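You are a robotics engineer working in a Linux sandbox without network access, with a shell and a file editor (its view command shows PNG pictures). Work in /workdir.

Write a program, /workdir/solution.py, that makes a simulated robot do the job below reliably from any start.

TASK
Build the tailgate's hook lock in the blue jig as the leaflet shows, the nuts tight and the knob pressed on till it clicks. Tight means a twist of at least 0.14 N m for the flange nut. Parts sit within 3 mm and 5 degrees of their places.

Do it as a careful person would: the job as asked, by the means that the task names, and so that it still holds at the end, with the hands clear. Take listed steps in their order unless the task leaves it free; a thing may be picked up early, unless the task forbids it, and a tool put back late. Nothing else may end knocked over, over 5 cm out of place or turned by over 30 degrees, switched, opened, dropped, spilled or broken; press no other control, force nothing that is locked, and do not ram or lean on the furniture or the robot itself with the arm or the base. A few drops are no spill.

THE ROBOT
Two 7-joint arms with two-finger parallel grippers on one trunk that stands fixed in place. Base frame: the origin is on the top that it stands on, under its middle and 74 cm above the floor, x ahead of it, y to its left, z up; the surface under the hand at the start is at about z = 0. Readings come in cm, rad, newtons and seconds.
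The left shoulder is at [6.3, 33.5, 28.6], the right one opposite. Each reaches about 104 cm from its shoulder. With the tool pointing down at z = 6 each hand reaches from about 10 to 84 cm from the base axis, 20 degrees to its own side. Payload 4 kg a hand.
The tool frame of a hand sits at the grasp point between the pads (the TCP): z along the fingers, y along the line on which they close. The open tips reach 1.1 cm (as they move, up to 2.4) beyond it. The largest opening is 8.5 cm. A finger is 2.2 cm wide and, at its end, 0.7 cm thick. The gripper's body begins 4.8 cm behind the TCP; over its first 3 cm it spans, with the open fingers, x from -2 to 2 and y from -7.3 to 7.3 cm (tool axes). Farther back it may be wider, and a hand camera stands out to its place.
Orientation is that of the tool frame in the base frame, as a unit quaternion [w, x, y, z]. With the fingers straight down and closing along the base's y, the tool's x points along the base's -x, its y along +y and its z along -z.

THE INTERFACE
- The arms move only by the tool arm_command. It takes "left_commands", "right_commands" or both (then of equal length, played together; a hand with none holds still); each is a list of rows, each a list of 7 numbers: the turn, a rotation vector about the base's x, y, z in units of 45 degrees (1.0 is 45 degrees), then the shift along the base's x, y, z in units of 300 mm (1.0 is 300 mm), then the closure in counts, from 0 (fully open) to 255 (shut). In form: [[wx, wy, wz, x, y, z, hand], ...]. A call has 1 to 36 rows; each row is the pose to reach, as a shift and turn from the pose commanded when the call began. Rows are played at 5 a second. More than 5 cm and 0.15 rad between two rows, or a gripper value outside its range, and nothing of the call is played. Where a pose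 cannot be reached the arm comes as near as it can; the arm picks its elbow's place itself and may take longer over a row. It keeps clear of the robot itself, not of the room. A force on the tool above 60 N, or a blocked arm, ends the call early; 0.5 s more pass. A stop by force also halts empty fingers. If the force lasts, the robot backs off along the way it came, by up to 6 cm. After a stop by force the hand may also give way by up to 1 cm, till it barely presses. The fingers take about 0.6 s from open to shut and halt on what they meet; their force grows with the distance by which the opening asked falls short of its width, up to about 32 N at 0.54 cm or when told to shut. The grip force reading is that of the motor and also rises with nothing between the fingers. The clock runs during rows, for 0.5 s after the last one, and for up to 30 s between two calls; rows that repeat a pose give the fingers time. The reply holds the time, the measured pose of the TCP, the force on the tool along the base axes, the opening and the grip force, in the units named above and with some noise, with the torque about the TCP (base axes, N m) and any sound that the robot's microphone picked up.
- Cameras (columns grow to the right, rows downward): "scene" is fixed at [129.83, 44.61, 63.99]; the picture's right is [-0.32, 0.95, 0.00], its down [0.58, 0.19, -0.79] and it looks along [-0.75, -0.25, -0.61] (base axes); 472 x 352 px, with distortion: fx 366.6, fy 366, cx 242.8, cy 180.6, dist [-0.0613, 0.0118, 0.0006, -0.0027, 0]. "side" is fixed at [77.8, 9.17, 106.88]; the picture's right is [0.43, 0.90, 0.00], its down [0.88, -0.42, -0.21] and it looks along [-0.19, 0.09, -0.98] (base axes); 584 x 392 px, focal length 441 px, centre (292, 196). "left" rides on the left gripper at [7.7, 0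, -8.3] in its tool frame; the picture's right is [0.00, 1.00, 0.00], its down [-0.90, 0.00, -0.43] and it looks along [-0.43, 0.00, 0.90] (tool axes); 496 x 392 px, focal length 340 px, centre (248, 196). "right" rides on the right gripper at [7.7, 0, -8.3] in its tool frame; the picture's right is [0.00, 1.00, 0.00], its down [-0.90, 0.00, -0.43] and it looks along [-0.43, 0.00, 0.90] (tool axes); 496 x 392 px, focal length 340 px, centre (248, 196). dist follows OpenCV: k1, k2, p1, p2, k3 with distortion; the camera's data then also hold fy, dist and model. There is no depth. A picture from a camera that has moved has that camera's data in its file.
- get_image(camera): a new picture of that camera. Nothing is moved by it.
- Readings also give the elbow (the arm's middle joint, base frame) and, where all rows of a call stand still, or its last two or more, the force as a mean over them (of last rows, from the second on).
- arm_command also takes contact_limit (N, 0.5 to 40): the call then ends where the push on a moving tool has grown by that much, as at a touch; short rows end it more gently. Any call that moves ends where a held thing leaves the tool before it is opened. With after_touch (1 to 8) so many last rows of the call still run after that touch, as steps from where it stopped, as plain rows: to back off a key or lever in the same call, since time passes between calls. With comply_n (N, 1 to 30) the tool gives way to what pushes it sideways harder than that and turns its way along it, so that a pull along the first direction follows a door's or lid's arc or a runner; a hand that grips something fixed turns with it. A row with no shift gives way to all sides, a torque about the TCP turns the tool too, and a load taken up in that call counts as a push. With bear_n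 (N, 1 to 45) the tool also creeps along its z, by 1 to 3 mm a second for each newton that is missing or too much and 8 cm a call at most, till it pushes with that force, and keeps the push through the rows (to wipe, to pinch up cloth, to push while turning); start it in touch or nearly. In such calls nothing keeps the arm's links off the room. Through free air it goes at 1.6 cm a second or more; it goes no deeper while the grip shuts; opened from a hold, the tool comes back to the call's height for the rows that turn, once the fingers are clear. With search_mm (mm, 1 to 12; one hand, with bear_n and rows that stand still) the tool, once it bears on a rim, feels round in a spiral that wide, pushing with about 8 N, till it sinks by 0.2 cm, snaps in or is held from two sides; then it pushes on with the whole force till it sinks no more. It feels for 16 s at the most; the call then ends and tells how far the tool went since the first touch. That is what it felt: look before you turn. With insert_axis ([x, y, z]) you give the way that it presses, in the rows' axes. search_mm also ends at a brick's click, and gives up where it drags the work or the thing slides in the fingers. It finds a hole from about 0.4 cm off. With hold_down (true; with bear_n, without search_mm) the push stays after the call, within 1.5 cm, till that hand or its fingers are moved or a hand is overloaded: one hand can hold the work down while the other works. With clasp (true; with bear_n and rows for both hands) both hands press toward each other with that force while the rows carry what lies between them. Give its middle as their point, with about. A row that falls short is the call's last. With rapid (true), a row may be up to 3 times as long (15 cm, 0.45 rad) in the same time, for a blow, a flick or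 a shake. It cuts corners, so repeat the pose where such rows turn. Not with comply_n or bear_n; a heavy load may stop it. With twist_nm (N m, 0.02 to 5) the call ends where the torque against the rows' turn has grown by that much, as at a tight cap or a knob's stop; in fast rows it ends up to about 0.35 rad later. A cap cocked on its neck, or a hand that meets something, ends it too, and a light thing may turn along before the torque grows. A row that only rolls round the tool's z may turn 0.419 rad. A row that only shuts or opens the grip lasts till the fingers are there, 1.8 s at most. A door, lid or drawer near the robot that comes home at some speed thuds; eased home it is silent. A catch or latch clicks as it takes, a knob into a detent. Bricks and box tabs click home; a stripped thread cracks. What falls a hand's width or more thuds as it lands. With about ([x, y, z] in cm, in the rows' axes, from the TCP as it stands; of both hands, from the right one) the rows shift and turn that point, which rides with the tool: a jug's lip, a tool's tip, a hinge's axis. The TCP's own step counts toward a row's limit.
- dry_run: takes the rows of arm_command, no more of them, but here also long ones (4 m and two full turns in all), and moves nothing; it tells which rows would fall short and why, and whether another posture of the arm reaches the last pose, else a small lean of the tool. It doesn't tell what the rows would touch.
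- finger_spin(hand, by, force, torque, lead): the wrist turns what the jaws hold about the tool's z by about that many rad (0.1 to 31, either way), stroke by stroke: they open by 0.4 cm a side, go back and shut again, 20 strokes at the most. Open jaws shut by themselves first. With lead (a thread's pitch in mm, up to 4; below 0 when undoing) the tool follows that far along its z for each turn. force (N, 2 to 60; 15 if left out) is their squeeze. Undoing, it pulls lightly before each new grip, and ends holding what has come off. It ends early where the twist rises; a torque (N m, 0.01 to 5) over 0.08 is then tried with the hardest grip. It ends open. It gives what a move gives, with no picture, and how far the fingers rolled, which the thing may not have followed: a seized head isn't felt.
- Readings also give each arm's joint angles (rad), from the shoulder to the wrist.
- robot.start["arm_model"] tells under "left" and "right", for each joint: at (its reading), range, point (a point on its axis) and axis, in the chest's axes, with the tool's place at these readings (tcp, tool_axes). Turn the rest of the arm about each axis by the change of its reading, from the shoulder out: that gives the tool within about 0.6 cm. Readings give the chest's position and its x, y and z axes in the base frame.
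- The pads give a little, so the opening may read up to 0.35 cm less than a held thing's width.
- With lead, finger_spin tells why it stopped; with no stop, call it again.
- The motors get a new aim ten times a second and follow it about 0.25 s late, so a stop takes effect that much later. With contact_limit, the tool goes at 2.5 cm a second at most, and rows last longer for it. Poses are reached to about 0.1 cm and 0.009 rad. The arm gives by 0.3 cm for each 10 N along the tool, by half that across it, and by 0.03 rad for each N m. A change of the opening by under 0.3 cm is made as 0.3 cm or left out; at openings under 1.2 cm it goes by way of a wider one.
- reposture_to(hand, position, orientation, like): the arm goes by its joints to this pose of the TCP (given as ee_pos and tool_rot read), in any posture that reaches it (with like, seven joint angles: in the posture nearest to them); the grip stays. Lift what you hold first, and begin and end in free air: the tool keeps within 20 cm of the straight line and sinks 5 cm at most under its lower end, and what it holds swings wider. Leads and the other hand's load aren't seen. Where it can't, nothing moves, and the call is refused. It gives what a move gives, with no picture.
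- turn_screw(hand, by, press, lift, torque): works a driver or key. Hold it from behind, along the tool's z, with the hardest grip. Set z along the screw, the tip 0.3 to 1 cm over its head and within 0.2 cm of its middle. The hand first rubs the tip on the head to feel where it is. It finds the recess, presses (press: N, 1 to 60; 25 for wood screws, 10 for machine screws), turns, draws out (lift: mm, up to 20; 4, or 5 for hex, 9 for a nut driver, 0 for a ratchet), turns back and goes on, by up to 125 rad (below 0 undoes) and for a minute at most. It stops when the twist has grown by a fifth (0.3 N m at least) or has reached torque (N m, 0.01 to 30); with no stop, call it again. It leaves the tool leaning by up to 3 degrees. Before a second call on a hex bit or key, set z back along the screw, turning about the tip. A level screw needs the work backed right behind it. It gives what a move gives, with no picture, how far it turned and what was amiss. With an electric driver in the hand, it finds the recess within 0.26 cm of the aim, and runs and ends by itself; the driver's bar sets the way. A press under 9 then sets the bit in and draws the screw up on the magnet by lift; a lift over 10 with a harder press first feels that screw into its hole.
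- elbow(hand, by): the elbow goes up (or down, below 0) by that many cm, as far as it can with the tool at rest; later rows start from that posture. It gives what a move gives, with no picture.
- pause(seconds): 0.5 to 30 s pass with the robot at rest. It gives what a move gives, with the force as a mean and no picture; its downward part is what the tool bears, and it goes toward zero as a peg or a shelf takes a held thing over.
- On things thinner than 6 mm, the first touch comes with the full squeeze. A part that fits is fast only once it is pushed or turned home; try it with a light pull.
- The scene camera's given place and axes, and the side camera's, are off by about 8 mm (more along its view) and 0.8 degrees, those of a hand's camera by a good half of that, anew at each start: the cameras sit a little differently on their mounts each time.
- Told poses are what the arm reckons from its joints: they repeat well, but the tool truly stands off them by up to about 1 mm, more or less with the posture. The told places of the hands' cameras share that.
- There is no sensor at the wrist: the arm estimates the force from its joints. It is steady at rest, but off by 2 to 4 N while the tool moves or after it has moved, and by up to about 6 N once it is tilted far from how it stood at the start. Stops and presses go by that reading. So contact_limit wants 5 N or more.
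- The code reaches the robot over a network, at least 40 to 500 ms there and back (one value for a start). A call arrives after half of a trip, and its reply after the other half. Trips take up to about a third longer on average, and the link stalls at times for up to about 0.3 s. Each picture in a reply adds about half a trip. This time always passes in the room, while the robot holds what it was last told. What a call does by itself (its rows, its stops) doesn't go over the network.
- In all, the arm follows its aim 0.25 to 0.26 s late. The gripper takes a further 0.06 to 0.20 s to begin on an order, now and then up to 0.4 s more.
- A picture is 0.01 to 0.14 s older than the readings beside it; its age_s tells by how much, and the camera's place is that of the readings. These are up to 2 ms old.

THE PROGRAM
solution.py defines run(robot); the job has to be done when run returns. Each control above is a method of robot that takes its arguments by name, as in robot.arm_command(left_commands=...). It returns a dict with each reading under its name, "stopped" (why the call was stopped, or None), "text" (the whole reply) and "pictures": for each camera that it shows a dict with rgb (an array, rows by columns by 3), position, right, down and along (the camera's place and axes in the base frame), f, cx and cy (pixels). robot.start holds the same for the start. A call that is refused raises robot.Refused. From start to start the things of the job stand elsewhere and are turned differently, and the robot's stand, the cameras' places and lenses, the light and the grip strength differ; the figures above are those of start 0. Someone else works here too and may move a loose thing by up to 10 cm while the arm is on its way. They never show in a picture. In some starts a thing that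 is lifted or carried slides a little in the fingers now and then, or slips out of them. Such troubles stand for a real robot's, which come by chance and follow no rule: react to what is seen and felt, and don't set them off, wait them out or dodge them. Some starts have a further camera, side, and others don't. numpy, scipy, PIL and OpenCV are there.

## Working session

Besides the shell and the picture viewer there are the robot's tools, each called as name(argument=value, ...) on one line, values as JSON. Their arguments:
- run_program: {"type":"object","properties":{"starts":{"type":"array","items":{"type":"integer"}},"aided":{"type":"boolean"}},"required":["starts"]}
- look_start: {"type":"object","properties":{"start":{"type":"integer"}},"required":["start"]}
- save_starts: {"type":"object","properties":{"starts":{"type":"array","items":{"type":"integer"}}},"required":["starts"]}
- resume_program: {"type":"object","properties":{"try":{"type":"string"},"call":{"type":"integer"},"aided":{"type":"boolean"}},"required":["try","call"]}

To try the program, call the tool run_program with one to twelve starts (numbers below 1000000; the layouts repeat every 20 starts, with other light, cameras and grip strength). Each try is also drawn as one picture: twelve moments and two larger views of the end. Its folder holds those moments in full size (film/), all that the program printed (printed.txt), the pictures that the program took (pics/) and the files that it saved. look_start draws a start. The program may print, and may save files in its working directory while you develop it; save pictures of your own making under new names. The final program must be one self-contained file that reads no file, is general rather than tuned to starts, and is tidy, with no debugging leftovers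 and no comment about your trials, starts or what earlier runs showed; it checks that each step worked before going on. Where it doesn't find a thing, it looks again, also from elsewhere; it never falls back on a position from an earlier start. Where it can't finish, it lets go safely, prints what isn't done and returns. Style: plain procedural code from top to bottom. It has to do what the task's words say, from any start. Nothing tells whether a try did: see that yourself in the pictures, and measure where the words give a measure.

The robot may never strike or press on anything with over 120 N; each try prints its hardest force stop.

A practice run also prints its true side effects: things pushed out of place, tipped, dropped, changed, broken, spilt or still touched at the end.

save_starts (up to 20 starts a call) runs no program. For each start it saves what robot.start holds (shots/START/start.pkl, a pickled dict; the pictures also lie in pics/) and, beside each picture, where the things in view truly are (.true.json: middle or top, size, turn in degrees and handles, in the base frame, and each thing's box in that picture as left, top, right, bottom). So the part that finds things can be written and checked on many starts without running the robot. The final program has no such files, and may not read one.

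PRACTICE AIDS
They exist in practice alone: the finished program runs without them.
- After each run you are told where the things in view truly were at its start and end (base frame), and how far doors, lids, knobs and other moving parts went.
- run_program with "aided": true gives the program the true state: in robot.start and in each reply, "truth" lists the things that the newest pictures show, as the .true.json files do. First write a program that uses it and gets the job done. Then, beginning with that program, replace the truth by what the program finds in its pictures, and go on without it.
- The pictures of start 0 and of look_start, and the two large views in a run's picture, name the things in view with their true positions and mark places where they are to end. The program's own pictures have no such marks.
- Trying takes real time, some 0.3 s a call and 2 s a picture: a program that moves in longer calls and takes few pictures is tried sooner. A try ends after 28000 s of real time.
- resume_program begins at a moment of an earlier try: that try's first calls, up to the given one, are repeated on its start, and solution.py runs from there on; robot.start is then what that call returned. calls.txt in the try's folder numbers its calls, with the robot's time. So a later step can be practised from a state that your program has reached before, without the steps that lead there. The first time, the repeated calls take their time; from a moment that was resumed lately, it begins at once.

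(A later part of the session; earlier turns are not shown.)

run_program(starts=[75,77,78,79,80,81,82,83,84,85,86,87])

```text
start 75: the program ran to its end; ended at 1593 s after 642 calls; force stops 0; side effects: none; picture: runs/033_start75/film.png
truly, at the start (base frame, cm): back plate middle [78.0, 7.3, 2.8], turned -9.0 degrees; lock hook middle [73.8, 22.9, 0.5], turned -122.0 degrees; lock lever middle [90.8, 24.2, 1.4], turned -116.0 degrees; link bar middle [55.6, 36.1, 0.4], turned -11.0 degrees; pivot bush middle [28.4, 20.7, 1.7], turned 42.0 degrees; thrust washer middle [51.0, 31.5, 1.4], turned 180.0 degrees; spacer collar middle [8.7, 0.8, 0.9], turned -164.0 degrees; link pin middle [27.5, 33.0, 3.9], turned 180.0 degrees; pivot bush middle [11.7, 25.3, 1.7], turned 43.0 degrees; thrust washer middle [45.0, 31.5, 1.4], turned 180.0 degrees; spacer collar middle [23.5, -4.5, 0.9], turned -169.0 degrees; link pin middle [22.0, 33.0, 3.9], turned -180.0 degrees; rubber buffer middle [57.1, 27.6, 1.7], turned -8.0 degrees; cover plate middle [22.8, 7.6, 1.2], turned -178.0 degrees; safety pin middle [30.6, 27.6, 0.8], turned -102.0 degrees; flange nut middle [39.8, 25.8, 0.7], turned -52.0 degrees
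truly, at the end (base frame, cm): back plate middle [49.2, 15.8, 3.8], turned -180.0 degrees; lock hook middle [58.0, 16.4, 2.2], turned -179.0 degrees; lock lever middle [42.3, 17.0, 3.1], turned 179.0 degrees; link bar middle [50.0, 18.8, 3.1], turned 0.0 degrees; pivot bush middle [54.2, 15.6, 3.0], turned -94.0 degrees; thrust washer middle [54.2, 15.6, 1.5], turned -90.0 degrees; spacer collar middle [45.9, 15.6, 3.6], turned 87.0 degrees; link pin middle [53.4, 18.8, 3.1], turned 123.0 degrees; pivot bush middle [45.8, 15.6, 3.0], turned 46.0 degrees; thrust washer middle [45.8, 15.7, 1.5], turned 76.0 degrees; spacer collar middle [54.2, 15.7, 3.6], turned -120.0 degrees; link pin middle [46.7, 18.8, 3.1], turned 32.0 degrees; rubber buffer middle [50.1, 13.0, 3.0], turned 179.0 degrees; cover plate middle [48.7, 16.1, 5.8], turned 180.0 degrees; safety pin middle [42.8, 15.7, 4.0], turned -29.0 degrees; flange nut middle [45.8, 15.6, 5.6], turned -166.0 degrees
The lock is built.
19 1592.5 103

start 77: the program ran to its end; ended at 1465 s after 598 calls; force stops 0; side effects: none; picture: runs/033_start77/film.png
truly, at the start (base frame, cm): back plate middle [15.8, -8.7, 2.8], turned -177.0 degrees; lock hook middle [23.7, -23.7, 0.5], turned -7.0 degrees; lock lever middle [19.7, -34.7, 1.4], turned 158.0 degrees; link bar middle [36.5, -29.9, 0.4], turned -167.0 degrees; pivot bush middle [81.6, -14.1, 1.7], turned 53.0 degrees; thrust washer middle [49.0, -31.5, 1.4], turned 0.0 degrees; spacer collar middle [55.1, -5.4, 0.9], turned 154.0 degrees; link pin middle [72.5, -33.0, 3.9], turned 0.0 degrees; pivot bush middle [68.9, -19.8, 1.7], turned 62.0 degrees; thrust washer middle [55.0, -31.5, 1.4], turned 0.0 degrees; spacer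 collar middle [74.3, -19.5, 0.9], turned -1.0 degrees; link pin middle [78.0, -33.0, 3.9], turned 0.0 degrees; rubber buffer middle [69.4, -25.9, 1.7], turned -80.0 degrees; cover plate middle [80.0, 4.8, 1.2], turned 79.0 degrees; safety pin middle [75.3, -26.9, 0.8], turned -22.0 degrees; flange nut middle [92.3, -34.5, 0.7], turned -166.0 degrees
truly, at the end (base frame, cm): back plate middle [50.9, -15.9, 3.8], turned 0.0 degrees; lock hook middle [42.1, -16.5, 2.2], turned 0.0 degrees; lock lever middle [57.9, -17.1, 3.1], turned 0.0 degrees; link bar middle [50.1, -18.9, 3.1], turned -179.0 degrees; pivot bush middle [45.8, -15.7, 2.9], turned 75.0 degrees; thrust washer middle [54.3, -15.8, 1.5], turned -165.0 degrees; spacer collar middle [45.8, -15.7, 3.6], turned -176.0 degrees; link pin middle [46.7, -18.9, 3.1], turned -164.0 degrees; pivot bush middle [54.3, -15.7, 3.0], turned -135.0 degrees; thrust washer middle [45.9, -15.7, 1.5], turned 119.0 degrees; spacer collar middle [54.3, -15.8, 3.6], turned 16.0 degrees; link pin middle [53.5, -18.9, 3.1], turned -85.0 degrees; rubber buffer middle [50.1, -13.2, 3.0], turned 110.0 degrees; cover plate middle [51.4, -16.2, 5.8], turned 0.0 degrees; safety pin middle [57.4, -15.8, 4.0], turned 166.0 degrees; flange nut middle [50.1, -13.2, 5.6], turned -108.0 degrees
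The lock is built.
19 1464.9 80

start 78: the program ran to its end; ended at 1414 s after 550 calls; force stops 0; side effects: none; picture: runs/033_start78/film.png
truly, at the start (base frame, cm): back plate middle [78.1, 8.4, 2.8], turned -173.0 degrees; lock hook middle [73.5, 21.0, 0.5], turned -176.0 degrees; lock lever middle [83.3, 31.9, 1.4], turned -155.0 degrees; link bar middle [71.0, 35.3, 0.4], turned -138.0 degrees; pivot bush middle [57.4, 24.5, 1.7], turned 156.0 degrees; thrust washer middle [51.0, 31.5, 1.4], turned 180.0 degrees; spacer collar middle [39.9, 25.7, 0.9], turned 143.0 degrees; link pin middle [27.5, 33.0, 3.9], turned 180.0 degrees; pivot bush middle [25.2, 23.1, 1.7], turned 89.0 degrees; thrust washer middle [45.0, 31.5, 1.4], turned 180.0 degrees; spacer collar middle [9.9, 10.3, 0.9], turned -38.0 degrees; link pin middle [22.0, 33.0, 3.9], turned -180.0 degrees; rubber buffer middle [15.5, 23.6, 1.7], turned -122.0 degrees; cover plate middle [22.9, 11.9, 1.2], turned -4.0 degrees; safety pin middle [1.2, 9.4, 0.8], turned -112.0 degrees; flange nut middle [5.9, 25.6, 0.7], turned -80.0 degrees
truly, at the end (base frame, cm): back plate middle [49.2, 15.9, 3.8], turned 180.0 degrees; lock hook middle [58.0, 16.5, 2.2], turned -180.0 degrees; lock lever middle [42.3, 17.1, 3.1], turned -180.0 degrees; link bar middle [50.0, 19.0, 3.1], turned 0.0 degrees; pivot bush middle [54.3, 15.7, 2.9], turned -35.0 degrees; thrust washer middle [54.3, 15.7, 1.5], turned 149.0 degrees; spacer collar middle [54.2, 15.7, 3.6], turned 13.0 degrees; link pin middle [46.6, 19.0, 3.1], turned 43.0 degrees; pivot bush middle [45.8, 15.8, 3.0], turned 133.0 degrees; thrust washer middle [45.8, 15.7, 1.5], turned 45.0 degrees; spacer collar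 middle [45.8, 15.8, 3.6], turned 145.0 degrees; link pin middle [53.4, 18.9, 3.1], turned 144.0 degrees; rubber buffer middle [50.0, 13.1, 3.0], turned -168.0 degrees; cover plate middle [48.8, 16.2, 5.8], turned 179.0 degrees; safety pin middle [42.8, 15.8, 4.0], turned -89.0 degrees; flange nut middle [50.0, 13.1, 5.6], turned 88.0 degrees
The lock is built.
19 1413.8 74

start 79: the program ran to its end; ended at 1463 s after 590 calls; force stops 0; side effects: none; picture: runs/033_start79/film.png
truly, at the start (base frame, cm): back plate middle [79.6, 7.9, 2.8], turned -98.0 degrees; lock hook middle [69.5, 29.3, 0.5], turned 24.0 degrees; lock lever middle [87.7, 23.7, 1.4], turned -45.0 degrees; link bar middle [84.8, 34.4, 0.4], turned 11.0 degrees; pivot bush middle [60.2, 27.5, 1.7], turned -150.0 degrees; thrust washer middle [51.0, 31.5, 1.4], turned 180.0 degrees; spacer collar middle [20.3, 20.5, 0.9], turned 165.0 degrees; link pin middle [27.5, 33.0, 3.9], turned 180.0 degrees; pivot bush middle [46.6, 36.5, 1.7], turned 60.0 degrees; thrust washer middle [44.5, 31.3, 1.4], turned -178.0 degrees; spacer collar middle [50.5, 24.0, 0.9], turned 96.0 degrees; link pin middle [22.0, 33.0, 3.9], turned -180.0 degrees; rubber buffer middle [30.9, 15.4, 1.7], turned 44.0 degrees; cover plate middle [19.6, 4.8, 1.2], turned -82.0 degrees; safety pin middle [36.2, 28.7, 0.8], turned -55.0 degrees; flange nut middle [26.1, 25.8, 0.7], turned 90.0 degrees
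truly, at the end (base frame, cm): back plate middle [49.1, 15.9, 3.8], turned 180.0 degrees; lock hook middle [57.9, 16.4, 2.2], turned 180.0 degrees; lock lever middle [42.2, 17.0, 3.1], turned -179.0 degrees; link bar middle [49.9, 19.0, 3.1], turned -1.0 degrees; thrust washer middle [54.1, 15.7, 1.5], turned 149.0 degrees; spacer collar middle [45.7, 15.8, 3.6], turned -60.0 degrees; link pin middle [46.5, 19.0, 3.1], turned 34.0 degrees; pivot bush middle [45.8, 15.8, 3.0], turned 29.0 degrees; thrust washer middle [45.8, 15.8, 1.5], turned 44.0 degrees; spacer collar middle [54.1, 15.7, 3.6], turned 88.0 degrees; link pin middle [53.3, 18.9, 3.1], turned 150.0 degrees; rubber buffer middle [49.9, 13.1, 3.0], turned -128.0 degrees; cover plate middle [48.6, 16.2, 5.8], turned 179.0 degrees; safety pin middle [42.7, 15.8, 4.0], turned 160.0 degrees; flange nut middle [45.7, 15.7, 5.6], turned 14.0 degrees; flange nut middle [54.1, 15.7, 5.6], turned -167.0 degrees
The lock is built.
19 1463.3 80

start 80: the program ran to its end; ended at 1581 s after 546 calls; force stops 0; side effects: none; picture: runs/033_start80/film.png
truly, at the start (base frame, cm): back plate middle [82.4, -2.2, 2.8], turned 140.0 degrees; lock hook middle [88.6, 16.7, 0.5], turned -33.0 degrees; lock lever middle [84.0, 30.6, 1.4], turned 149.0 degrees; link bar middle [70.0, 22.5, 0.4], turned 111.0 degrees; pivot bush middle [36.1, 32.9, 1.7], turned 175.0 degrees; thrust washer middle [51.0, 31.5, 1.4], turned 180.0 degrees; spacer collar middle [39.8, 36.2, 0.9], turned -83.0 degrees; link pin middle [27.5, 33.0, 3.9], turned 180.0 degrees; pivot bush middle [41.4, 24.6, 1.7], turned 140.0 degrees; thrust washer middle [45.0, 31.5, 1.4], turned 180.0 degrees; spacer collar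 middle [8.2, 11.0, 0.9], turned 162.0 degrees; link pin middle [22.0, 33.0, 3.9], turned -180.0 degrees; rubber buffer middle [55.3, 4.6, 1.7], turned -59.0 degrees; cover plate middle [23.6, 16.3, 1.2], turned -176.0 degrees; safety pin middle [12.4, 20.2, 0.8], turned 0.0 degrees; flange nut middle [56.5, 26.0, 0.7], turned -85.0 degrees
truly, at the end (base frame, cm): back plate middle [49.2, 15.9, 3.8], turned 179.0 degrees; lock hook middle [57.9, 16.5, 2.2], turned 180.0 degrees; lock lever middle [42.3, 17.1, 3.1], turned 179.0 degrees; link bar middle [50.0, 18.9, 3.1], turned 1.0 degrees; pivot bush middle [45.8, 15.7, 3.0], turned 113.0 degrees; thrust washer middle [54.2, 15.7, 1.5], turned 179.0 degrees; spacer collar middle [54.2, 15.7, 3.6], turned 99.0 degrees; link pin middle [46.6, 18.9, 3.1], turned 57.0 degrees; pivot bush middle [54.2, 15.7, 3.0], turned -60.0 degrees; thrust washer middle [45.9, 15.8, 1.5], turned 13.0 degrees; spacer collar middle [45.8, 15.8, 3.6], turned 83.0 degrees; link pin middle [53.3, 19.0, 3.1], turned 151.0 degrees; rubber buffer middle [50.0, 13.1, 3.0], turned 72.0 degrees; cover plate middle [48.7, 16.2, 5.8], turned 179.0 degrees; safety pin middle [42.7, 15.7, 4.0], turned 161.0 degrees; flange nut middle [54.2, 15.7, 5.6], turned 134.0 degrees
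The lock is built.
19 1580.9 63

start 81: the program ran to its end; ended at 1648 s after 642 calls; force stops 0; side effects: none; picture: runs/033_start81/film.png
truly, at the start (base frame, cm): back plate middle [19.9, -9.0, 2.8], turned 29.0 degrees; lock hook middle [32.2, -31.9, 0.5], turned 155.0 degrees; lock lever middle [18.0, -25.6, 1.4], turned -81.0 degrees; link bar middle [63.6, -38.4, 0.4], turned -8.0 degrees; pivot bush middle [62.3, -3.7, 1.7], turned 140.0 degrees; thrust washer middle [49.0, -31.5, 1.4], turned 0.0 degrees; spacer collar middle [60.4, -29.1, 0.9], turned -56.0 degrees; link pin middle [72.5, -33.0, 3.9], turned 0.0 degrees; pivot bush middle [61.4, -33.5, 1.7], turned 107.0 degrees; thrust washer middle [54.5, -31.1, 1.4], turned -2.0 degrees; spacer collar middle [100.1, -24.7, 0.9], turned -17.0 degrees; link pin middle [78.0, -33.0, 3.9], turned 0.0 degrees; rubber buffer middle [32.7, -19.9, 1.7], turned -72.0 degrees; cover plate middle [77.5, -11.9, 1.2], turned -166.0 degrees; safety pin middle [92.5, -26.3, 0.8], turned 89.0 degrees; flange nut middle [65.7, -27.1, 0.7], turned 72.0 degrees
truly, at the end (base frame, cm): back plate middle [50.8, -15.9, 3.8], turned 0.0 degrees; lock hook middle [42.0, -16.5, 2.2], turned 0.0 degrees; lock lever middle [57.7, -17.0, 3.1], turned 0.0 degrees; link bar middle [50.0, -18.9, 3.1], turned 0.0 degrees; pivot bush middle [54.2, -15.7, 3.0], turned -167.0 degrees; thrust washer middle [54.1, -15.8, 1.5], turned -164.0 degrees; spacer collar middle [45.7, -15.7, 3.6], turned -44.0 degrees; link pin middle [53.3, -18.9, 3.1], turned 179.0 degrees; pivot bush middle [45.7, -15.8, 2.9], turned -60.0 degrees; thrust washer middle [45.8, -15.7, 1.5], turned -30.0 degrees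; spacer collar middle [54.1, -15.7, 3.6], turned 73.0 degrees; link pin middle [46.5, -19.0, 3.1], turned -15.0 degrees; rubber buffer middle [50.0, -13.2, 3.0], turned -134.0 degrees; cover plate middle [51.3, -16.3, 5.8], turned 0.0 degrees; safety pin middle [57.3, -15.8, 4.0], turned 100.0 degrees; flange nut middle [45.8, -15.8, 5.6], turned 132.0 degrees
The lock is built.
19 1647.5 102

start 82: the program ran to its end; ended at 1717 s after 688 calls; force stops 0; side effects: none; picture: runs/033_start82/film.png
truly, at the start (base frame, cm): back plate middle [85.1, 2.5, 2.8], turned -151.0 degrees; lock hook middle [82.9, 18.8, 0.5], turned 174.0 degrees; lock lever middle [92.1, 32.6, 1.4], turned -56.0 degrees; link bar middle [60.6, 30.5, 0.4], turned 91.0 degrees; pivot bush middle [11.9, 3.8, 1.7], turned -165.0 degrees; thrust washer middle [50.8, 31.0, 1.4], turned 179.0 degrees; spacer collar middle [4.9, 7.0, 0.9], turned -35.0 degrees; link pin middle [27.5, 33.0, 3.9], turned 180.0 degrees; pivot bush middle [33.9, 11.7, 1.7], turned 45.0 degrees; thrust washer middle [44.8, 31.1, 1.4], turned -180.0 degrees; spacer collar middle [24.0, 0.0, 0.9], turned -143.0 degrees; link pin middle [22.0, 33.0, 3.9], turned -180.0 degrees; rubber buffer middle [6.9, 23.5, 1.7], turned 135.0 degrees; cover plate middle [22.2, 8.2, 1.2], turned 178.0 degrees; safety pin middle [27.1, 18.5, 0.8], turned -120.0 degrees; flange nut middle [34.5, 1.4, 0.7], turned 105.0 degrees
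truly, at the end (base frame, cm): back plate middle [49.3, 15.8, 3.8], turned -180.0 degrees; lock hook middle [58.0, 16.4, 2.2], turned -180.0 degrees; lock lever middle [42.3, 17.0, 3.1], turned 179.0 degrees; link bar middle [50.1, 18.8, 3.1], turned -179.0 degrees; pivot bush middle [45.9, 15.6, 3.0], turned 10.0 degrees; thrust washer middle [54.3, 15.6, 1.5], turned 14.0 degrees; spacer collar middle [45.8, 15.7, 3.6], turned 161.0 degrees; pivot bush middle [54.3, 15.6, 2.9], turned -78.0 degrees; thrust washer middle [45.9, 15.7, 1.5], turned -148.0 degrees; spacer collar middle [54.2, 15.7, 3.6], turned -168.0 degrees; rubber buffer middle [50.0, 13.0, 3.0], turned 129.0 degrees; cover plate middle [48.8, 16.1, 5.8], turned 180.0 degrees; safety pin middle [42.8, 15.7, 4.0], turned 168.0 degrees; flange nut middle [45.9, 15.6, 5.6], turned 74.0 degrees; flange nut middle [50.1, 13.0, 5.6], turned 11.0 degrees; flange nut middle [54.3, 15.7, 5.6], turned -106.0 degrees
The lock is built.
19 1716.8 106

start 83: the program ran to its end; ended at 1433 s after 594 calls; force stops 0; side effects: none; picture: runs/033_start83/film.png
truly, at the start (base frame, cm): back plate middle [15.6, -19.7, 2.8], turned -177.0 degrees; lock hook middle [38.2, -31.3, 0.5], turned -178.0 degrees; lock lever middle [24.8, -33.7, 1.4], turned 7.0 degrees; link bar middle [46.4, -0.3, 0.4], turned -118.0 degrees; pivot bush middle [44.1, -8.1, 1.7], turned 83.0 degrees; thrust washer middle [49.5, -32.1, 1.4], turned 0.0 degrees; spacer collar middle [100.2, -28.1, 0.9], turned -137.0 degrees; link pin middle [72.5, -33.0, 3.9], turned 0.0 degrees; pivot bush middle [64.8, -3.2, 1.7], turned 151.0 degrees; thrust washer middle [55.1, -31.2, 1.4], turned 5.0 degrees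; spacer collar middle [65.9, -36.3, 0.9], turned -46.0 degrees; link pin middle [78.0, -33.0, 3.9], turned 0.0 degrees; rubber buffer middle [47.9, -7.8, 1.7], turned -53.0 degrees; cover plate middle [80.6, -9.5, 1.2], turned 95.0 degrees; safety pin middle [87.4, -28.5, 0.8], turned 67.0 degrees; flange nut middle [71.2, -19.0, 0.7], turned -146.0 degrees
truly, at the end (base frame, cm): back plate middle [50.8, -15.9, 3.8], turned 0.0 degrees; lock hook middle [42.1, -16.5, 2.2], turned 0.0 degrees; lock lever middle [57.7, -17.1, 3.1], turned 0.0 degrees; link bar middle [50.0, -19.0, 3.1], turned 180.0 degrees; pivot bush middle [45.8, -15.8, 2.9], turned -53.0 degrees; thrust washer middle [54.2, -15.8, 1.5], turned 31.0 degrees; spacer collar middle [54.2, -15.8, 3.6], turned -53.0 degrees; link pin middle [46.6, -19.0, 3.1], turned -151.0 degrees; pivot bush middle [54.2, -15.8, 3.0], turned -142.0 degrees; thrust washer middle [45.8, -15.8, 1.5], turned 105.0 degrees; spacer collar middle [45.8, -15.8, 3.6], turned -164.0 degrees; link pin middle [53.4, -19.0, 3.1], turned -71.0 degrees; rubber buffer middle [50.0, -13.1, 3.0], turned -8.0 degrees; cover plate middle [51.3, -16.2, 5.8], turned 0.0 degrees; safety pin middle [57.3, -15.7, 4.0], turned 101.0 degrees; flange nut middle [54.2, -15.8, 5.6], turned -107.0 degrees
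The lock is built.
19 1432.6 81

start 84: the program ran to its end; ended at 1794 s after 619 calls; force stops 0; side effects: none; picture: runs/033_start84/film.png
truly, at the start (base frame, cm): back plate middle [95.5, 7.2, 2.8], turned 179.0 degrees; lock hook middle [82.8, 19.1, 0.5], turned -11.0 degrees; lock lever middle [83.7, 31.8, 1.4], turned -102.0 degrees; link bar middle [68.5, 0.3, 0.4], turned 12.0 degrees; pivot bush middle [47.3, 26.4, 1.7], turned 135.0 degrees; thrust washer middle [56.2, 31.2, 1.4], turned -177.0 degrees; spacer collar middle [15.0, 34.8, 0.9], turned 32.0 degrees; link pin middle [32.5, 33.0, 3.9], turned 180.0 degrees; pivot bush middle [22.1, 22.0, 1.7], turned 168.0 degrees; thrust washer middle [50.0, 31.5, 1.4], turned 180.0 degrees; spacer collar middle [43.2, 31.7, 0.9], turned -41.0 degrees; link pin middle [27.0, 33.0, 3.9], turned -180.0 degrees; rubber buffer middle [53.1, -0.4, 1.7], turned -53.0 degrees; cover plate middle [22.9, 8.2, 1.2], turned 46.0 degrees; safety pin middle [35.7, 21.2, 0.8], turned -163.0 degrees; flange nut middle [8.6, 12.4, 0.7], turned -146.0 degrees
truly, at the end (base frame, cm): back plate middle [54.2, 15.9, 3.8], turned 179.0 degrees; lock hook middle [62.9, 16.5, 2.2], turned 180.0 degrees; lock lever middle [47.3, 17.1, 3.1], turned -180.0 degrees; link bar middle [55.0, 18.9, 3.1], turned 180.0 degrees; pivot bush middle [59.1, 15.7, 3.0], turned 47.0 degrees; thrust washer middle [59.1, 15.7, 1.5], turned -60.0 degrees; spacer collar middle [50.8, 15.8, 3.6], turned -105.0 degrees; link pin middle [58.4, 18.9, 3.1], turned 29.0 degrees; pivot bush middle [50.8, 15.8, 3.0], turned 31.0 degrees; thrust washer middle [50.8, 15.8, 1.5], turned -151.0 degrees; spacer collar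 middle [59.2, 15.7, 3.6], turned 126.0 degrees; link pin middle [51.6, 19.0, 3.1], turned 50.0 degrees; rubber buffer middle [55.0, 13.1, 3.0], turned -3.0 degrees; cover plate middle [53.7, 16.1, 5.8], turned 179.0 degrees; safety pin middle [47.7, 15.7, 4.0], turned 116.0 degrees; flange nut middle [59.2, 15.7, 5.6], turned 74.0 degrees
The lock is built.
19 1793.8 70

start 85: the program ran to its end; ended at 1450 s after 579 calls; force stops 0; side effects: none; picture: runs/033_start85/film.png
truly, at the start (base frame, cm): back plate middle [81.6, 1.7, 2.8], turned -159.0 degrees; lock hook middle [77.2, 22.8, 0.5], turned -112.0 degrees; lock lever middle [90.3, 29.5, 1.4], turned 68.0 degrees; link bar middle [59.1, 34.5, 0.4], turned -123.0 degrees; pivot bush middle [22.0, 9.5, 1.7], turned -169.0 degrees; thrust washer middle [51.0, 31.5, 1.4], turned 180.0 degrees; spacer collar middle [40.6, 27.3, 0.9], turned 178.0 degrees; link pin middle [27.5, 33.0, 3.9], turned 180.0 degrees; pivot bush middle [33.2, 27.5, 1.7], turned 134.0 degrees; thrust washer middle [45.2, 31.4, 1.4], turned 172.0 degrees; spacer collar middle [36.6, 31.9, 0.9], turned -14.0 degrees; link pin middle [22.0, 33.0, 3.9], turned -180.0 degrees; rubber buffer middle [46.4, 37.3, 1.7], turned -114.0 degrees; cover plate middle [16.1, -4.4, 1.2], turned -160.0 degrees; safety pin middle [15.0, 12.9, 0.8], turned 139.0 degrees; flange nut middle [19.2, 27.3, 0.7], turned -141.0 degrees
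truly, at the end (base frame, cm): back plate middle [49.2, 15.9, 3.8], turned 180.0 degrees; lock hook middle [58.0, 16.5, 2.2], turned -180.0 degrees; lock lever middle [42.2, 17.1, 3.1], turned -179.0 degrees; link bar middle [49.9, 19.1, 3.1], turned -1.0 degrees; thrust washer middle [54.3, 15.6, 1.5], turned -88.0 degrees; spacer collar middle [54.2, 15.7, 3.6], turned -135.0 degrees; link pin middle [53.3, 18.9, 3.1], turned 119.0 degrees; thrust washer middle [45.8, 15.7, 1.5], turned 31.0 degrees; spacer collar middle [45.8, 15.8, 3.6], turned -137.0 degrees; link pin middle [46.6, 19.1, 3.1], turned 33.0 degrees; rubber buffer middle [50.0, 13.1, 3.0], turned 103.0 degrees; cover plate middle [48.8, 16.1, 5.8], turned 179.0 degrees; safety pin middle [42.7, 15.8, 4.0], turned 117.0 degrees; flange nut middle [50.0, 13.1, 5.6], turned -168.0 degrees; flange nut middle [45.8, 15.7, 5.6], turned 74.0 degrees; flange nut middle [54.2, 15.7, 5.6], turned 73.0 degrees
The lock is built.
19 1450.0 68

start 86: the program ran to its end; ended at 1623 s after 568 calls; force stops 0; side effects: none; picture: runs/033_start86/film.png
truly, at the start (base frame, cm): back plate middle [91.1, -1.7, 2.8], turned 71.0 degrees; lock hook middle [81.0, 28.3, 0.5], turned 168.0 degrees; lock lever middle [75.5, 13.5, 1.4], turned -21.0 degrees; link bar middle [60.7, 28.5, 0.4], turned 63.0 degrees; pivot bush middle [36.0, 23.5, 1.7], turned 37.0 degrees; thrust washer middle [51.1, 31.0, 1.4], turned 174.0 degrees; spacer collar middle [18.2, 25.3, 0.9], turned 16.0 degrees; link pin middle [27.5, 33.0, 3.9], turned 180.0 degrees; pivot bush middle [28.1, 17.3, 1.7], turned -103.0 degrees; thrust washer middle [45.4, 31.3, 1.4], turned -180.0 degrees; spacer collar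 middle [6.8, 20.5, 0.9], turned -25.0 degrees; link pin middle [22.0, 33.0, 3.9], turned -180.0 degrees; rubber buffer middle [69.7, 35.3, 1.7], turned -134.0 degrees; cover plate middle [20.2, -5.7, 1.2], turned 72.0 degrees; safety pin middle [33.7, 13.3, 1.3], turned -79.0 degrees; flange nut middle [50.8, 26.3, 0.7], turned -29.0 degrees
truly, at the end (base frame, cm): back plate middle [49.2, 15.9, 3.8], turned 180.0 degrees; lock hook middle [58.0, 16.5, 2.2], turned 180.0 degrees; lock lever middle [42.4, 17.1, 3.1], turned 180.0 degrees; link bar middle [50.1, 19.0, 3.1], turned -180.0 degrees; pivot bush middle [54.2, 15.7, 3.0], turned -142.0 degrees; thrust washer middle [54.2, 15.7, 1.5], turned 141.0 degrees; spacer collar middle [54.2, 15.8, 3.6], turned 134.0 degrees; pivot bush middle [45.9, 15.7, 3.0], turned -18.0 degrees; thrust washer middle [45.9, 15.8, 1.5], turned -60.0 degrees; spacer collar middle [45.9, 15.7, 3.6], turned 127.0 degrees; rubber buffer middle [50.0, 13.1, 3.0], turned 5.0 degrees; cover plate middle [48.8, 16.2, 5.8], turned 180.0 degrees; safety pin middle [42.8, 15.8, 4.0], turned -16.0 degrees; flange nut middle [54.2, 15.7, 5.6], turned 133.0 degrees; flange nut middle [50.0, 13.1, 5.6], turned -49.0 degrees; flange nut middle [45.8, 15.7, 5.6], turned -167.0 degrees
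The lock is built.
19 1623.0 87

start 87: the program ran to its end; ended at 1653 s after 599 calls; force stops 0; side effects: none; picture: runs/033_start87/film.png
truly, at the start (base frame, cm): back plate middle [90.3, 2.8, 2.8], turned -160.0 degrees; lock hook middle [76.4, 18.7, 0.5], turned 155.0 degrees; lock lever middle [77.7, 31.8, 1.4], turned 25.0 degrees; link bar middle [37.3, 30.2, 0.4], turned -85.0 degrees; pivot bush middle [29.8, 38.1, 1.7], turned -168.0 degrees; thrust washer middle [51.4, 32.1, 1.4], turned 179.0 degrees; spacer collar middle [27.7, 28.7, 0.9], turned -99.0 degrees; link pin middle [27.5, 33.0, 3.9], turned 180.0 degrees; pivot bush middle [15.3, 24.9, 1.7], turned -45.0 degrees; thrust washer middle [45.0, 31.5, 1.4], turned 180.0 degrees; spacer collar middle [47.4, 25.2, 0.9], turned -105.0 degrees; link pin middle [22.0, 33.0, 3.9], turned -180.0 degrees; rubber buffer middle [53.0, 5.1, 1.7], turned -72.0 degrees; cover plate middle [22.6, 9.3, 1.2], turned 180.0 degrees; safety pin middle [26.9, 21.9, 0.8], turned 154.0 degrees; flange nut middle [18.9, -3.0, 0.7], turned 174.0 degrees
truly, at the end (base frame, cm): back plate middle [49.2, 15.9, 3.8], turned 180.0 degrees; lock hook middle [58.0, 16.4, 2.2], turned 180.0 degrees; lock lever middle [42.3, 17.1, 3.1], turned 179.0 degrees; link bar middle [50.0, 18.9, 3.1], turned 1.0 degrees; pivot bush middle [54.2, 15.7, 2.9], turned 108.0 degrees; thrust washer middle [54.2, 15.7, 1.5], turned 150.0 degrees; spacer collar middle [45.8, 15.7, 3.6], turned 20.0 degrees; link pin middle [53.4, 18.9, 3.1], turned 119.0 degrees; pivot bush middle [45.9, 15.7, 3.0], turned 82.0 degrees; thrust washer middle [45.8, 15.7, 1.5], turned 29.0 degrees; spacer collar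 middle [54.2, 15.7, 3.6], turned 98.0 degrees; link pin middle [46.7, 18.9, 3.1], turned 23.0 degrees; rubber buffer middle [50.1, 13.1, 3.0], turned -55.0 degrees; cover plate middle [48.7, 16.1, 5.8], turned 180.0 degrees; safety pin middle [42.8, 15.8, 4.0], turned 123.0 degrees; flange nut middle [54.2, 15.7, 5.6], turned -168.0 degrees
The lock is built.
19 1652.6 81
```

```bash
cd /workdir; python build.py; python sm.py 033
```

```text
undefined set() long [] lines 1971
033_start75 | The lock is built. / 19 1592.5 103 | plans 23 stuck 9 refused 1 slides 2 | 176[5washer]review=0.50 189[5washer]closer(45,31)->0.97 563[17safety]grip=0.46 563[17safety]seat[0.259, -0.182, -0.372] 566[17safety]settle=0.45 570[17safety]settle=0.43 583[17safety]closer(45,17)->0.9
033_start77 | The lock is built. / 19 1464.9 80 | plans 23 stuck 5 refused 1 slides 6 | 164[4washer]seat[-0.078, 0.047, -0.387] 501[16nut]!left the tool 501[16nut]SLIP[61, -24, 5]
033_start78 | The lock is built. / 19 1413.8 74 | plans 21 stuck 1 refused 2 slides 0 | 
033_start79 | The lock is built. / 19 1463.3 80 | plans 24 stuck 3 refused 0 slides 1 | 53[0back]still=0.00 66[0back]SLIP[80, 9, 8] 577[18knob]seat[0.032, -0.169, -0.318]
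033_start80 | The lock is built. / 19 1580.9 63 | plans 20 stuck 8 refused 1 slides 3 | 
033_start81 | The lock is built. / 19 1647.5 102 | plans 25 stuck 5 refused 0 slides 2 | 247[7hook]!left the tool 247[7hook]SLIP[36, -30, 7] 262[7hook]closer(36,-26)->0.79 273[7hook]!left the tool 273[7hook]SLIP[35, -30, 3]
033_start82 | The lock is built. / 19 1716.8 106 | plans 26 stuck 9 refused 1 slides 0 | 133[3bush]grip=0.00 179[5washer]!left the tool 179[5washer]SLIP[45, 31, 4] 290[7hook]!left the tool 290[7hook]SLIP[67, 19, 7] 414[11collar]settle=0.33 584[17safety]seat[-0.044, 0.099, 0.329] 593[17safety]seat[-0.027, -0.023, 0.332] 618[17safety]!left the tool 618[17safety]SLIP[53, 3, 4] 674[18knob]seat[-0.023, -0.003, -0.298]
033_start83 | The lock is built. / 19 1432.6 81 | plans 24 stuck 4 refused 1 slides 0 | 167[4washer]seat[-0.014, 0.023, -0.298] 458[16nut]still=0.00 462[16nut]review=0.00 561[18knob]still=0.00
033_start84 | The lock is built. / 19 1793.8 70 | plans 24 stuck 7 refused 1 slides 0 | 
033_start85 | The lock is built. / 19 1450.0 68 | plans 22 stuck 5 refused 2 slides 2 | 91[1buffer]seat[-0.014, -0.039, -0.707] 564[18knob]seat[-0.002, -0.036, -0.278]
033_start86 | The lock is built. / 19 1623.0 87 | plans 21 stuck 6 refused 0 slides 0 | 80[0back]!left the tool 80[0back]SLIP[47, 3, 3]
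033_start87 | The lock is built. / 19 1652.6 81 | plans 22 stuck 3 refused 1 slides 0 | missing ['bush'] 96[0back]review-link=0.00 96[0back]review-link=0.01 140[1buffer]seat[-0.087, -0.087, 0.285] 585[18knob]seat[-0.141, -0.072, -0.301]
```

```bash
cd /workdir; ls v | head -80; ls pics | head; ls runs | head -20
```

```text
a.png
b.png
c.png
world0.pkl
world1.pkl
world10.pkl
world11.pkl
world12.pkl
world13.pkl
world14.pkl
world15.pkl
world16.pkl
world17.pkl
world18.pkl
world2.pkl
world3.pkl
world4.pkl
world5.pkl
world6.pkl
world7.pkl
world8.pkl
world9.pkl
002_start0
003_start0
004_start0
005_start12
005_start15
006_start5
007_start12
007_start9
008_start0
008_start1
008_start2
008_start3
008_start4
008_start5
009_start10
009_start11
009_start13
009_start14
009_start15
009_start16
```

```bash
cd /workdir; sed -n 60,185p src/a_base.py; grep -n '#' solution.py | grep -v -- '-----' | cut -c1-170
```

```text
def nudged(pose, step):
    """The pose shifted by step[:3] and turned about its own origin by step[3:]."""
    return frame(pose[:3, 3] + step[:3], rot(step[3:]) @ pose[:3, :3])


def change(old, new):
    """The step that nudges the old pose into the new one."""
    return np.r_[new[:3, 3] - old[:3, 3], turn_of(new[:3, :3] @ old[:3, :3].T)]


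def pose_grid(xs, ys, yaws):
    """Poses on the table."""
    x, y, yaw = (values.ravel() for values in np.meshgrid(xs, ys, yaws))
    return frame(np.c_[x, y, np.full(len(x), S.table)], about(2, yaw))


def yaw_of(pose):
    return np.arctan2(pose[1, 0], pose[0, 0])


def unit(vectors):
    return vectors / (norm(vectors, axis=-1, keepdims=True) + 1e-12)


def wrap(angle):
    return (angle + np.pi) % (2 * np.pi) - np.pi


# ---------------------------------------------------------------- Shapes made of convex pieces

def ring(x, y, radius, z, count=32):
    angle = np.arange(count) * 2 * np.pi / count
    return np.c_[x + radius * np.cos(angle), y + radius * np.sin(angle), np.full(count, z)]


def lathe(profile, x=0.0, y=0.0, count=32):
    """A turned piece, from (radius, z) pairs."""
    return np.vstack([ring(x, y, radius, z, count) for radius, z in profile])


def slab(discs, low, high):
    """A flat piece stretched round (x, y, radius) discs."""
    return np.vstack([ring(x, y, radius, z) for x, y, radius in discs for z in (low, high)])


def box(x0, x1, y0, y1, z0, z1):
    return np.array([[x, y, z] for x in (x0, x1) for y in (y0, y1) for z in (z0, z1)], float)


def planes_of(piece):
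    """The planes that bound a convex piece; a box also gets some across its edges, to tell distances better."""
    planes = np.unique(ConvexHull(piece).equations.round(5), axis=0)
    if len(planes) > 6:
        return planes
    normals = unit(np.array([way for way in np.ndindex(3, 3, 3) if way.count(1) < 2]) - 1.0)
    return np.vstack([planes, np.c_[normals, -(piece @ normals.T).max(0)]])


def depth_in(planes, points):
    """How deep the points lie in a convex piece; below zero outside."""
    return -(points @ planes[:, :3].T + planes[:, 3]).max(1)


def hull_edges(piece, spacing):
    """Rows of (point, direction, one face's normal, the other's) along a piece's edges."""
    hull, rows = ConvexHull(piece), []
    for face, (corners, others) in enumerate(zip(hull.simplices, hull.neighbors)):
        for k, other in enumerate(others):
            first, second = hull.equations[[face, other], :3]
            if other < face or first @ second > 0.9999:
                continue
            a, b = piece[corners[k - 1]], piece[corners[k - 2]]
            count = max(1, round(norm(b - a) / spacing))
            for share in (np.arange(count) + 0.5) / count:
                rows.append([a + share * (b - a), unit(b - a), first, second])
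    return np.array(rows)


def hull_skin(piece, spacing):
    """Rows of (point, normal) spread over a piece's faces."""
    hull, random = ConvexHull(piece), np.random.default_rng(0)
    corners = piece[hull.simplices]
    area = norm(np.cross(corners[:, 1] - corners[:, 0], corners[:, 2] - corners[:, 0]), axis=1)
    face = random.choice(len(area), int(hull.area / spacing ** 2) + 1, p=area / area.sum())
    points = np.einsum("nk,nkd->nd", random.dirichlet([1, 1, 1], len(face)), corners[face])
    return np.stack([points, hull.equations[face, :3]], 1)


def shape(pieces, holes=(), spacing=0.2):
    """Edges and skin of a body made of convex pieces; holes are (x, y, radius, z of the rim)."""
    planes = [planes_of(piece) for piece in pieces]
    edges, skin = [], []
    for k, piece in enumerate(pieces):
        rim, face = hull_edges(piece, spacing), hull_skin(piece, 1.5 * spacing)
        for other in planes[:k] + planes[k + 1:]:
            for side, across in ((2, 3), (3, 2)):
                outside = rim[:, 0] + 0.03 * rim[:, side] - 0.005 * rim[:, across]
                rim = rim[(depth_in(other, outside) < 0) | (abs(rim[:, side, 2]) > 0.95)]
            face = face[depth_in(other, face[:, 0] + 0.03 * face[:, 1]) < 0]
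        edges.append(rim)
        skin.append(face)
    skin = np.vstack(skin)
    for x, y, radius, z in holes:
        out = ring(0, 0, 1, 0, max(16, int(2 * np.pi * radius / spacing)))
        edges.append(np.stack([out * radius + (x, y, z), np.cross(UP, out), 0 * out + (UP if z else -UP), -out], 1))
        skin = skin[norm(skin[:, 0, :2] - (x, y), axis=1) > radius]
    edges = np.vstack(edges)
    points = np.vstack([edges[:, 0], skin[skin[:, 1, 2] < -0.9, 0]])
    sparse = points[np.unique(np.floor(points / (4 * spacing)), axis=0, return_index=True)[1]]
    return SimpleNamespace(pieces=pieces, planes=planes, holes=holes, edges=edges, skin=skin,
                           corners=np.vstack(pieces), points=sparse)


def inside(body, pose, points):
    """Which points lie in a placed body's material."""
    local = apply(inv(pose), points)
    solid = np.max([depth_in(planes, local) for planes in body.planes], 0) > 0
    for x, y, radius, _ in body.holes:
        solid &= norm(local[:, :2] - (x, y), axis=1) > radius
    return solid
14:S = SimpleNamespace()  # what the program knows of the robot and the table
185:STUDS = [(-4.2, 0.0), (4.2, 0.0), (0.0, 2.6)]  # for the hook, the lever and the buffer
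188:NEST = flat(-0.06, 0.08, 1.0)  # the back plate in the jig
189:LEAFLET = np.array([(-21, 0, 0.3), (21, 0, 0.3), (21, 14.5, 28.3), (-21, 14.5, 28.3)])  # its face, on a stand
386:LOWEST = np.array([-1.7, -2.2, -3.05, 0.04, -1.55, -2.0, -2.92])  # the joints' ranges, as far as they are used
389:MOUNT = frame((7.7, 0, -8.35), about(2, np.pi / 2) @ about(0, np.radians(-25.5)))  # the hand camera
562:        S.aim = nudged(aim, 0.3 * error)  # the joints move in steps, so the tool scatters round its aim
674:# Bounds on log(red / green), log(blue / green) and log(green), each less that of the table's wood.
940:CELL = 0.15  # of the maps in which outlines are sought
942:# For each kind: its colour, how many there are, its turns of symmetry (0 if round), and how it may rest,
943:# as (height of its origin, tilt); the usual way comes first.
1160:    if kind.endswith("plate"):  # its outline is much the same either way round
1175:            refit(thing, thing.views, blockers, fallen=True)  # it may lean further
1230:# Where a part can be gripped: x and y of the spot, the foot and the top of the wall there, the wall's half length,
1231:# the width, and the ways in which the hand may face. A part is built in by its first site, the back plate by any;
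1232:# the others serve to fetch it from an awkward place.
1251:# The heavy parts: their weight in N and their centre of gravity.
1321:        later[places[..., 2, 2] > -0.999] = np.inf  # it is spun about the tool's axis
1344:    weak = swivels & (moment > (3.5 if thing.kind == "back plate" else 5.5))  # a stud turns between the pads
1565:    if support(*part_of(thing), [snap()], obstacles(thing)) < 0.3:  # it is no longer there
1632:        long = S.held.kind in HEAVY  # the push may tip such a part in the fingers, and it jams unless it is levelled
1688:# Each part, the step whose part it goes on, its place there, and the heights over that place at which it threads on.
1710:LINK_BAR = 8  # its step
1712:# How far over their places some parts are let go, spun or pressed.
1714:PITCH, TIGHT = 0.15, 0.25  # of the nuts' thread, and their twist in N m
1715:NUT_GRIP = 2.75  # the TCP's height over a nut's foot
1826:        aside = 0.07 * min(thing.tries, 1) * about(2, 2.4 * thing.tries)[0]  # a new try aims a little elsewhere
1834:            glide(low, 0.3, contact_limit=10)  # it sticks, and must not lift the lock
1894:    if kind == "link pin" and not sits_home(S.built[LINK_BAR]):  # it lies loose, and a pin can drag it off its seat
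```

```bash
cd /workdir; ls runs/002_start0 runs/002_start0/pics | head -60; ls runs/003_start0/pics | head -40
```

```text
runs/002_start0:
calls.txt
film
film.png
pics
printed.txt
solution.py

runs/002_start0/pics:
000_left.json
000_left.png
000_right.json
000_right.png
000_scene.json
000_scene.png
000_side.json
000_side.png
006_left.json
006_left.png
008_left.json
008_left.png
011_left.json
011_left.png
013_left.json
013_left.png
015_left.json
015_left.png
018_left.json
018_left.png
020_left.json
020_left.png
022_left.json
022_left.png
025_left.json
025_left.png
027_left.json
027_left.png
029_left.json
029_left.png
033_left.json
033_left.png
000_left.json
000_left.png
000_right.json
000_right.png
000_scene.json
000_scene.png
000_side.json
000_side.png
007_left.json
007_left.png
```

```bash
cd /workdir; python - <<'EOF'
import cv2, numpy as np, glob
ims=[cv2.resize(cv2.imread(f),(248,196)) for f in sorted(glob.glob('runs/002_start0/pics/0*_left.png'))]
names=[f.split('/')[-1][:3] for f in sorted(glob.glob('runs/002_start0/pics/0*_left.png'))]
for im,n in zip(ims,names): cv2.putText(im,n,(3,14),0,.5,(0,255,0))
while len(ims)%5: ims.append(0*ims[0])
cv2.imwrite('v/b.png',np.vstack([np.hstack(ims[i:i+5]) for i in range(0,len(ims),5)]))
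EOF
```

```text
(no output)
```

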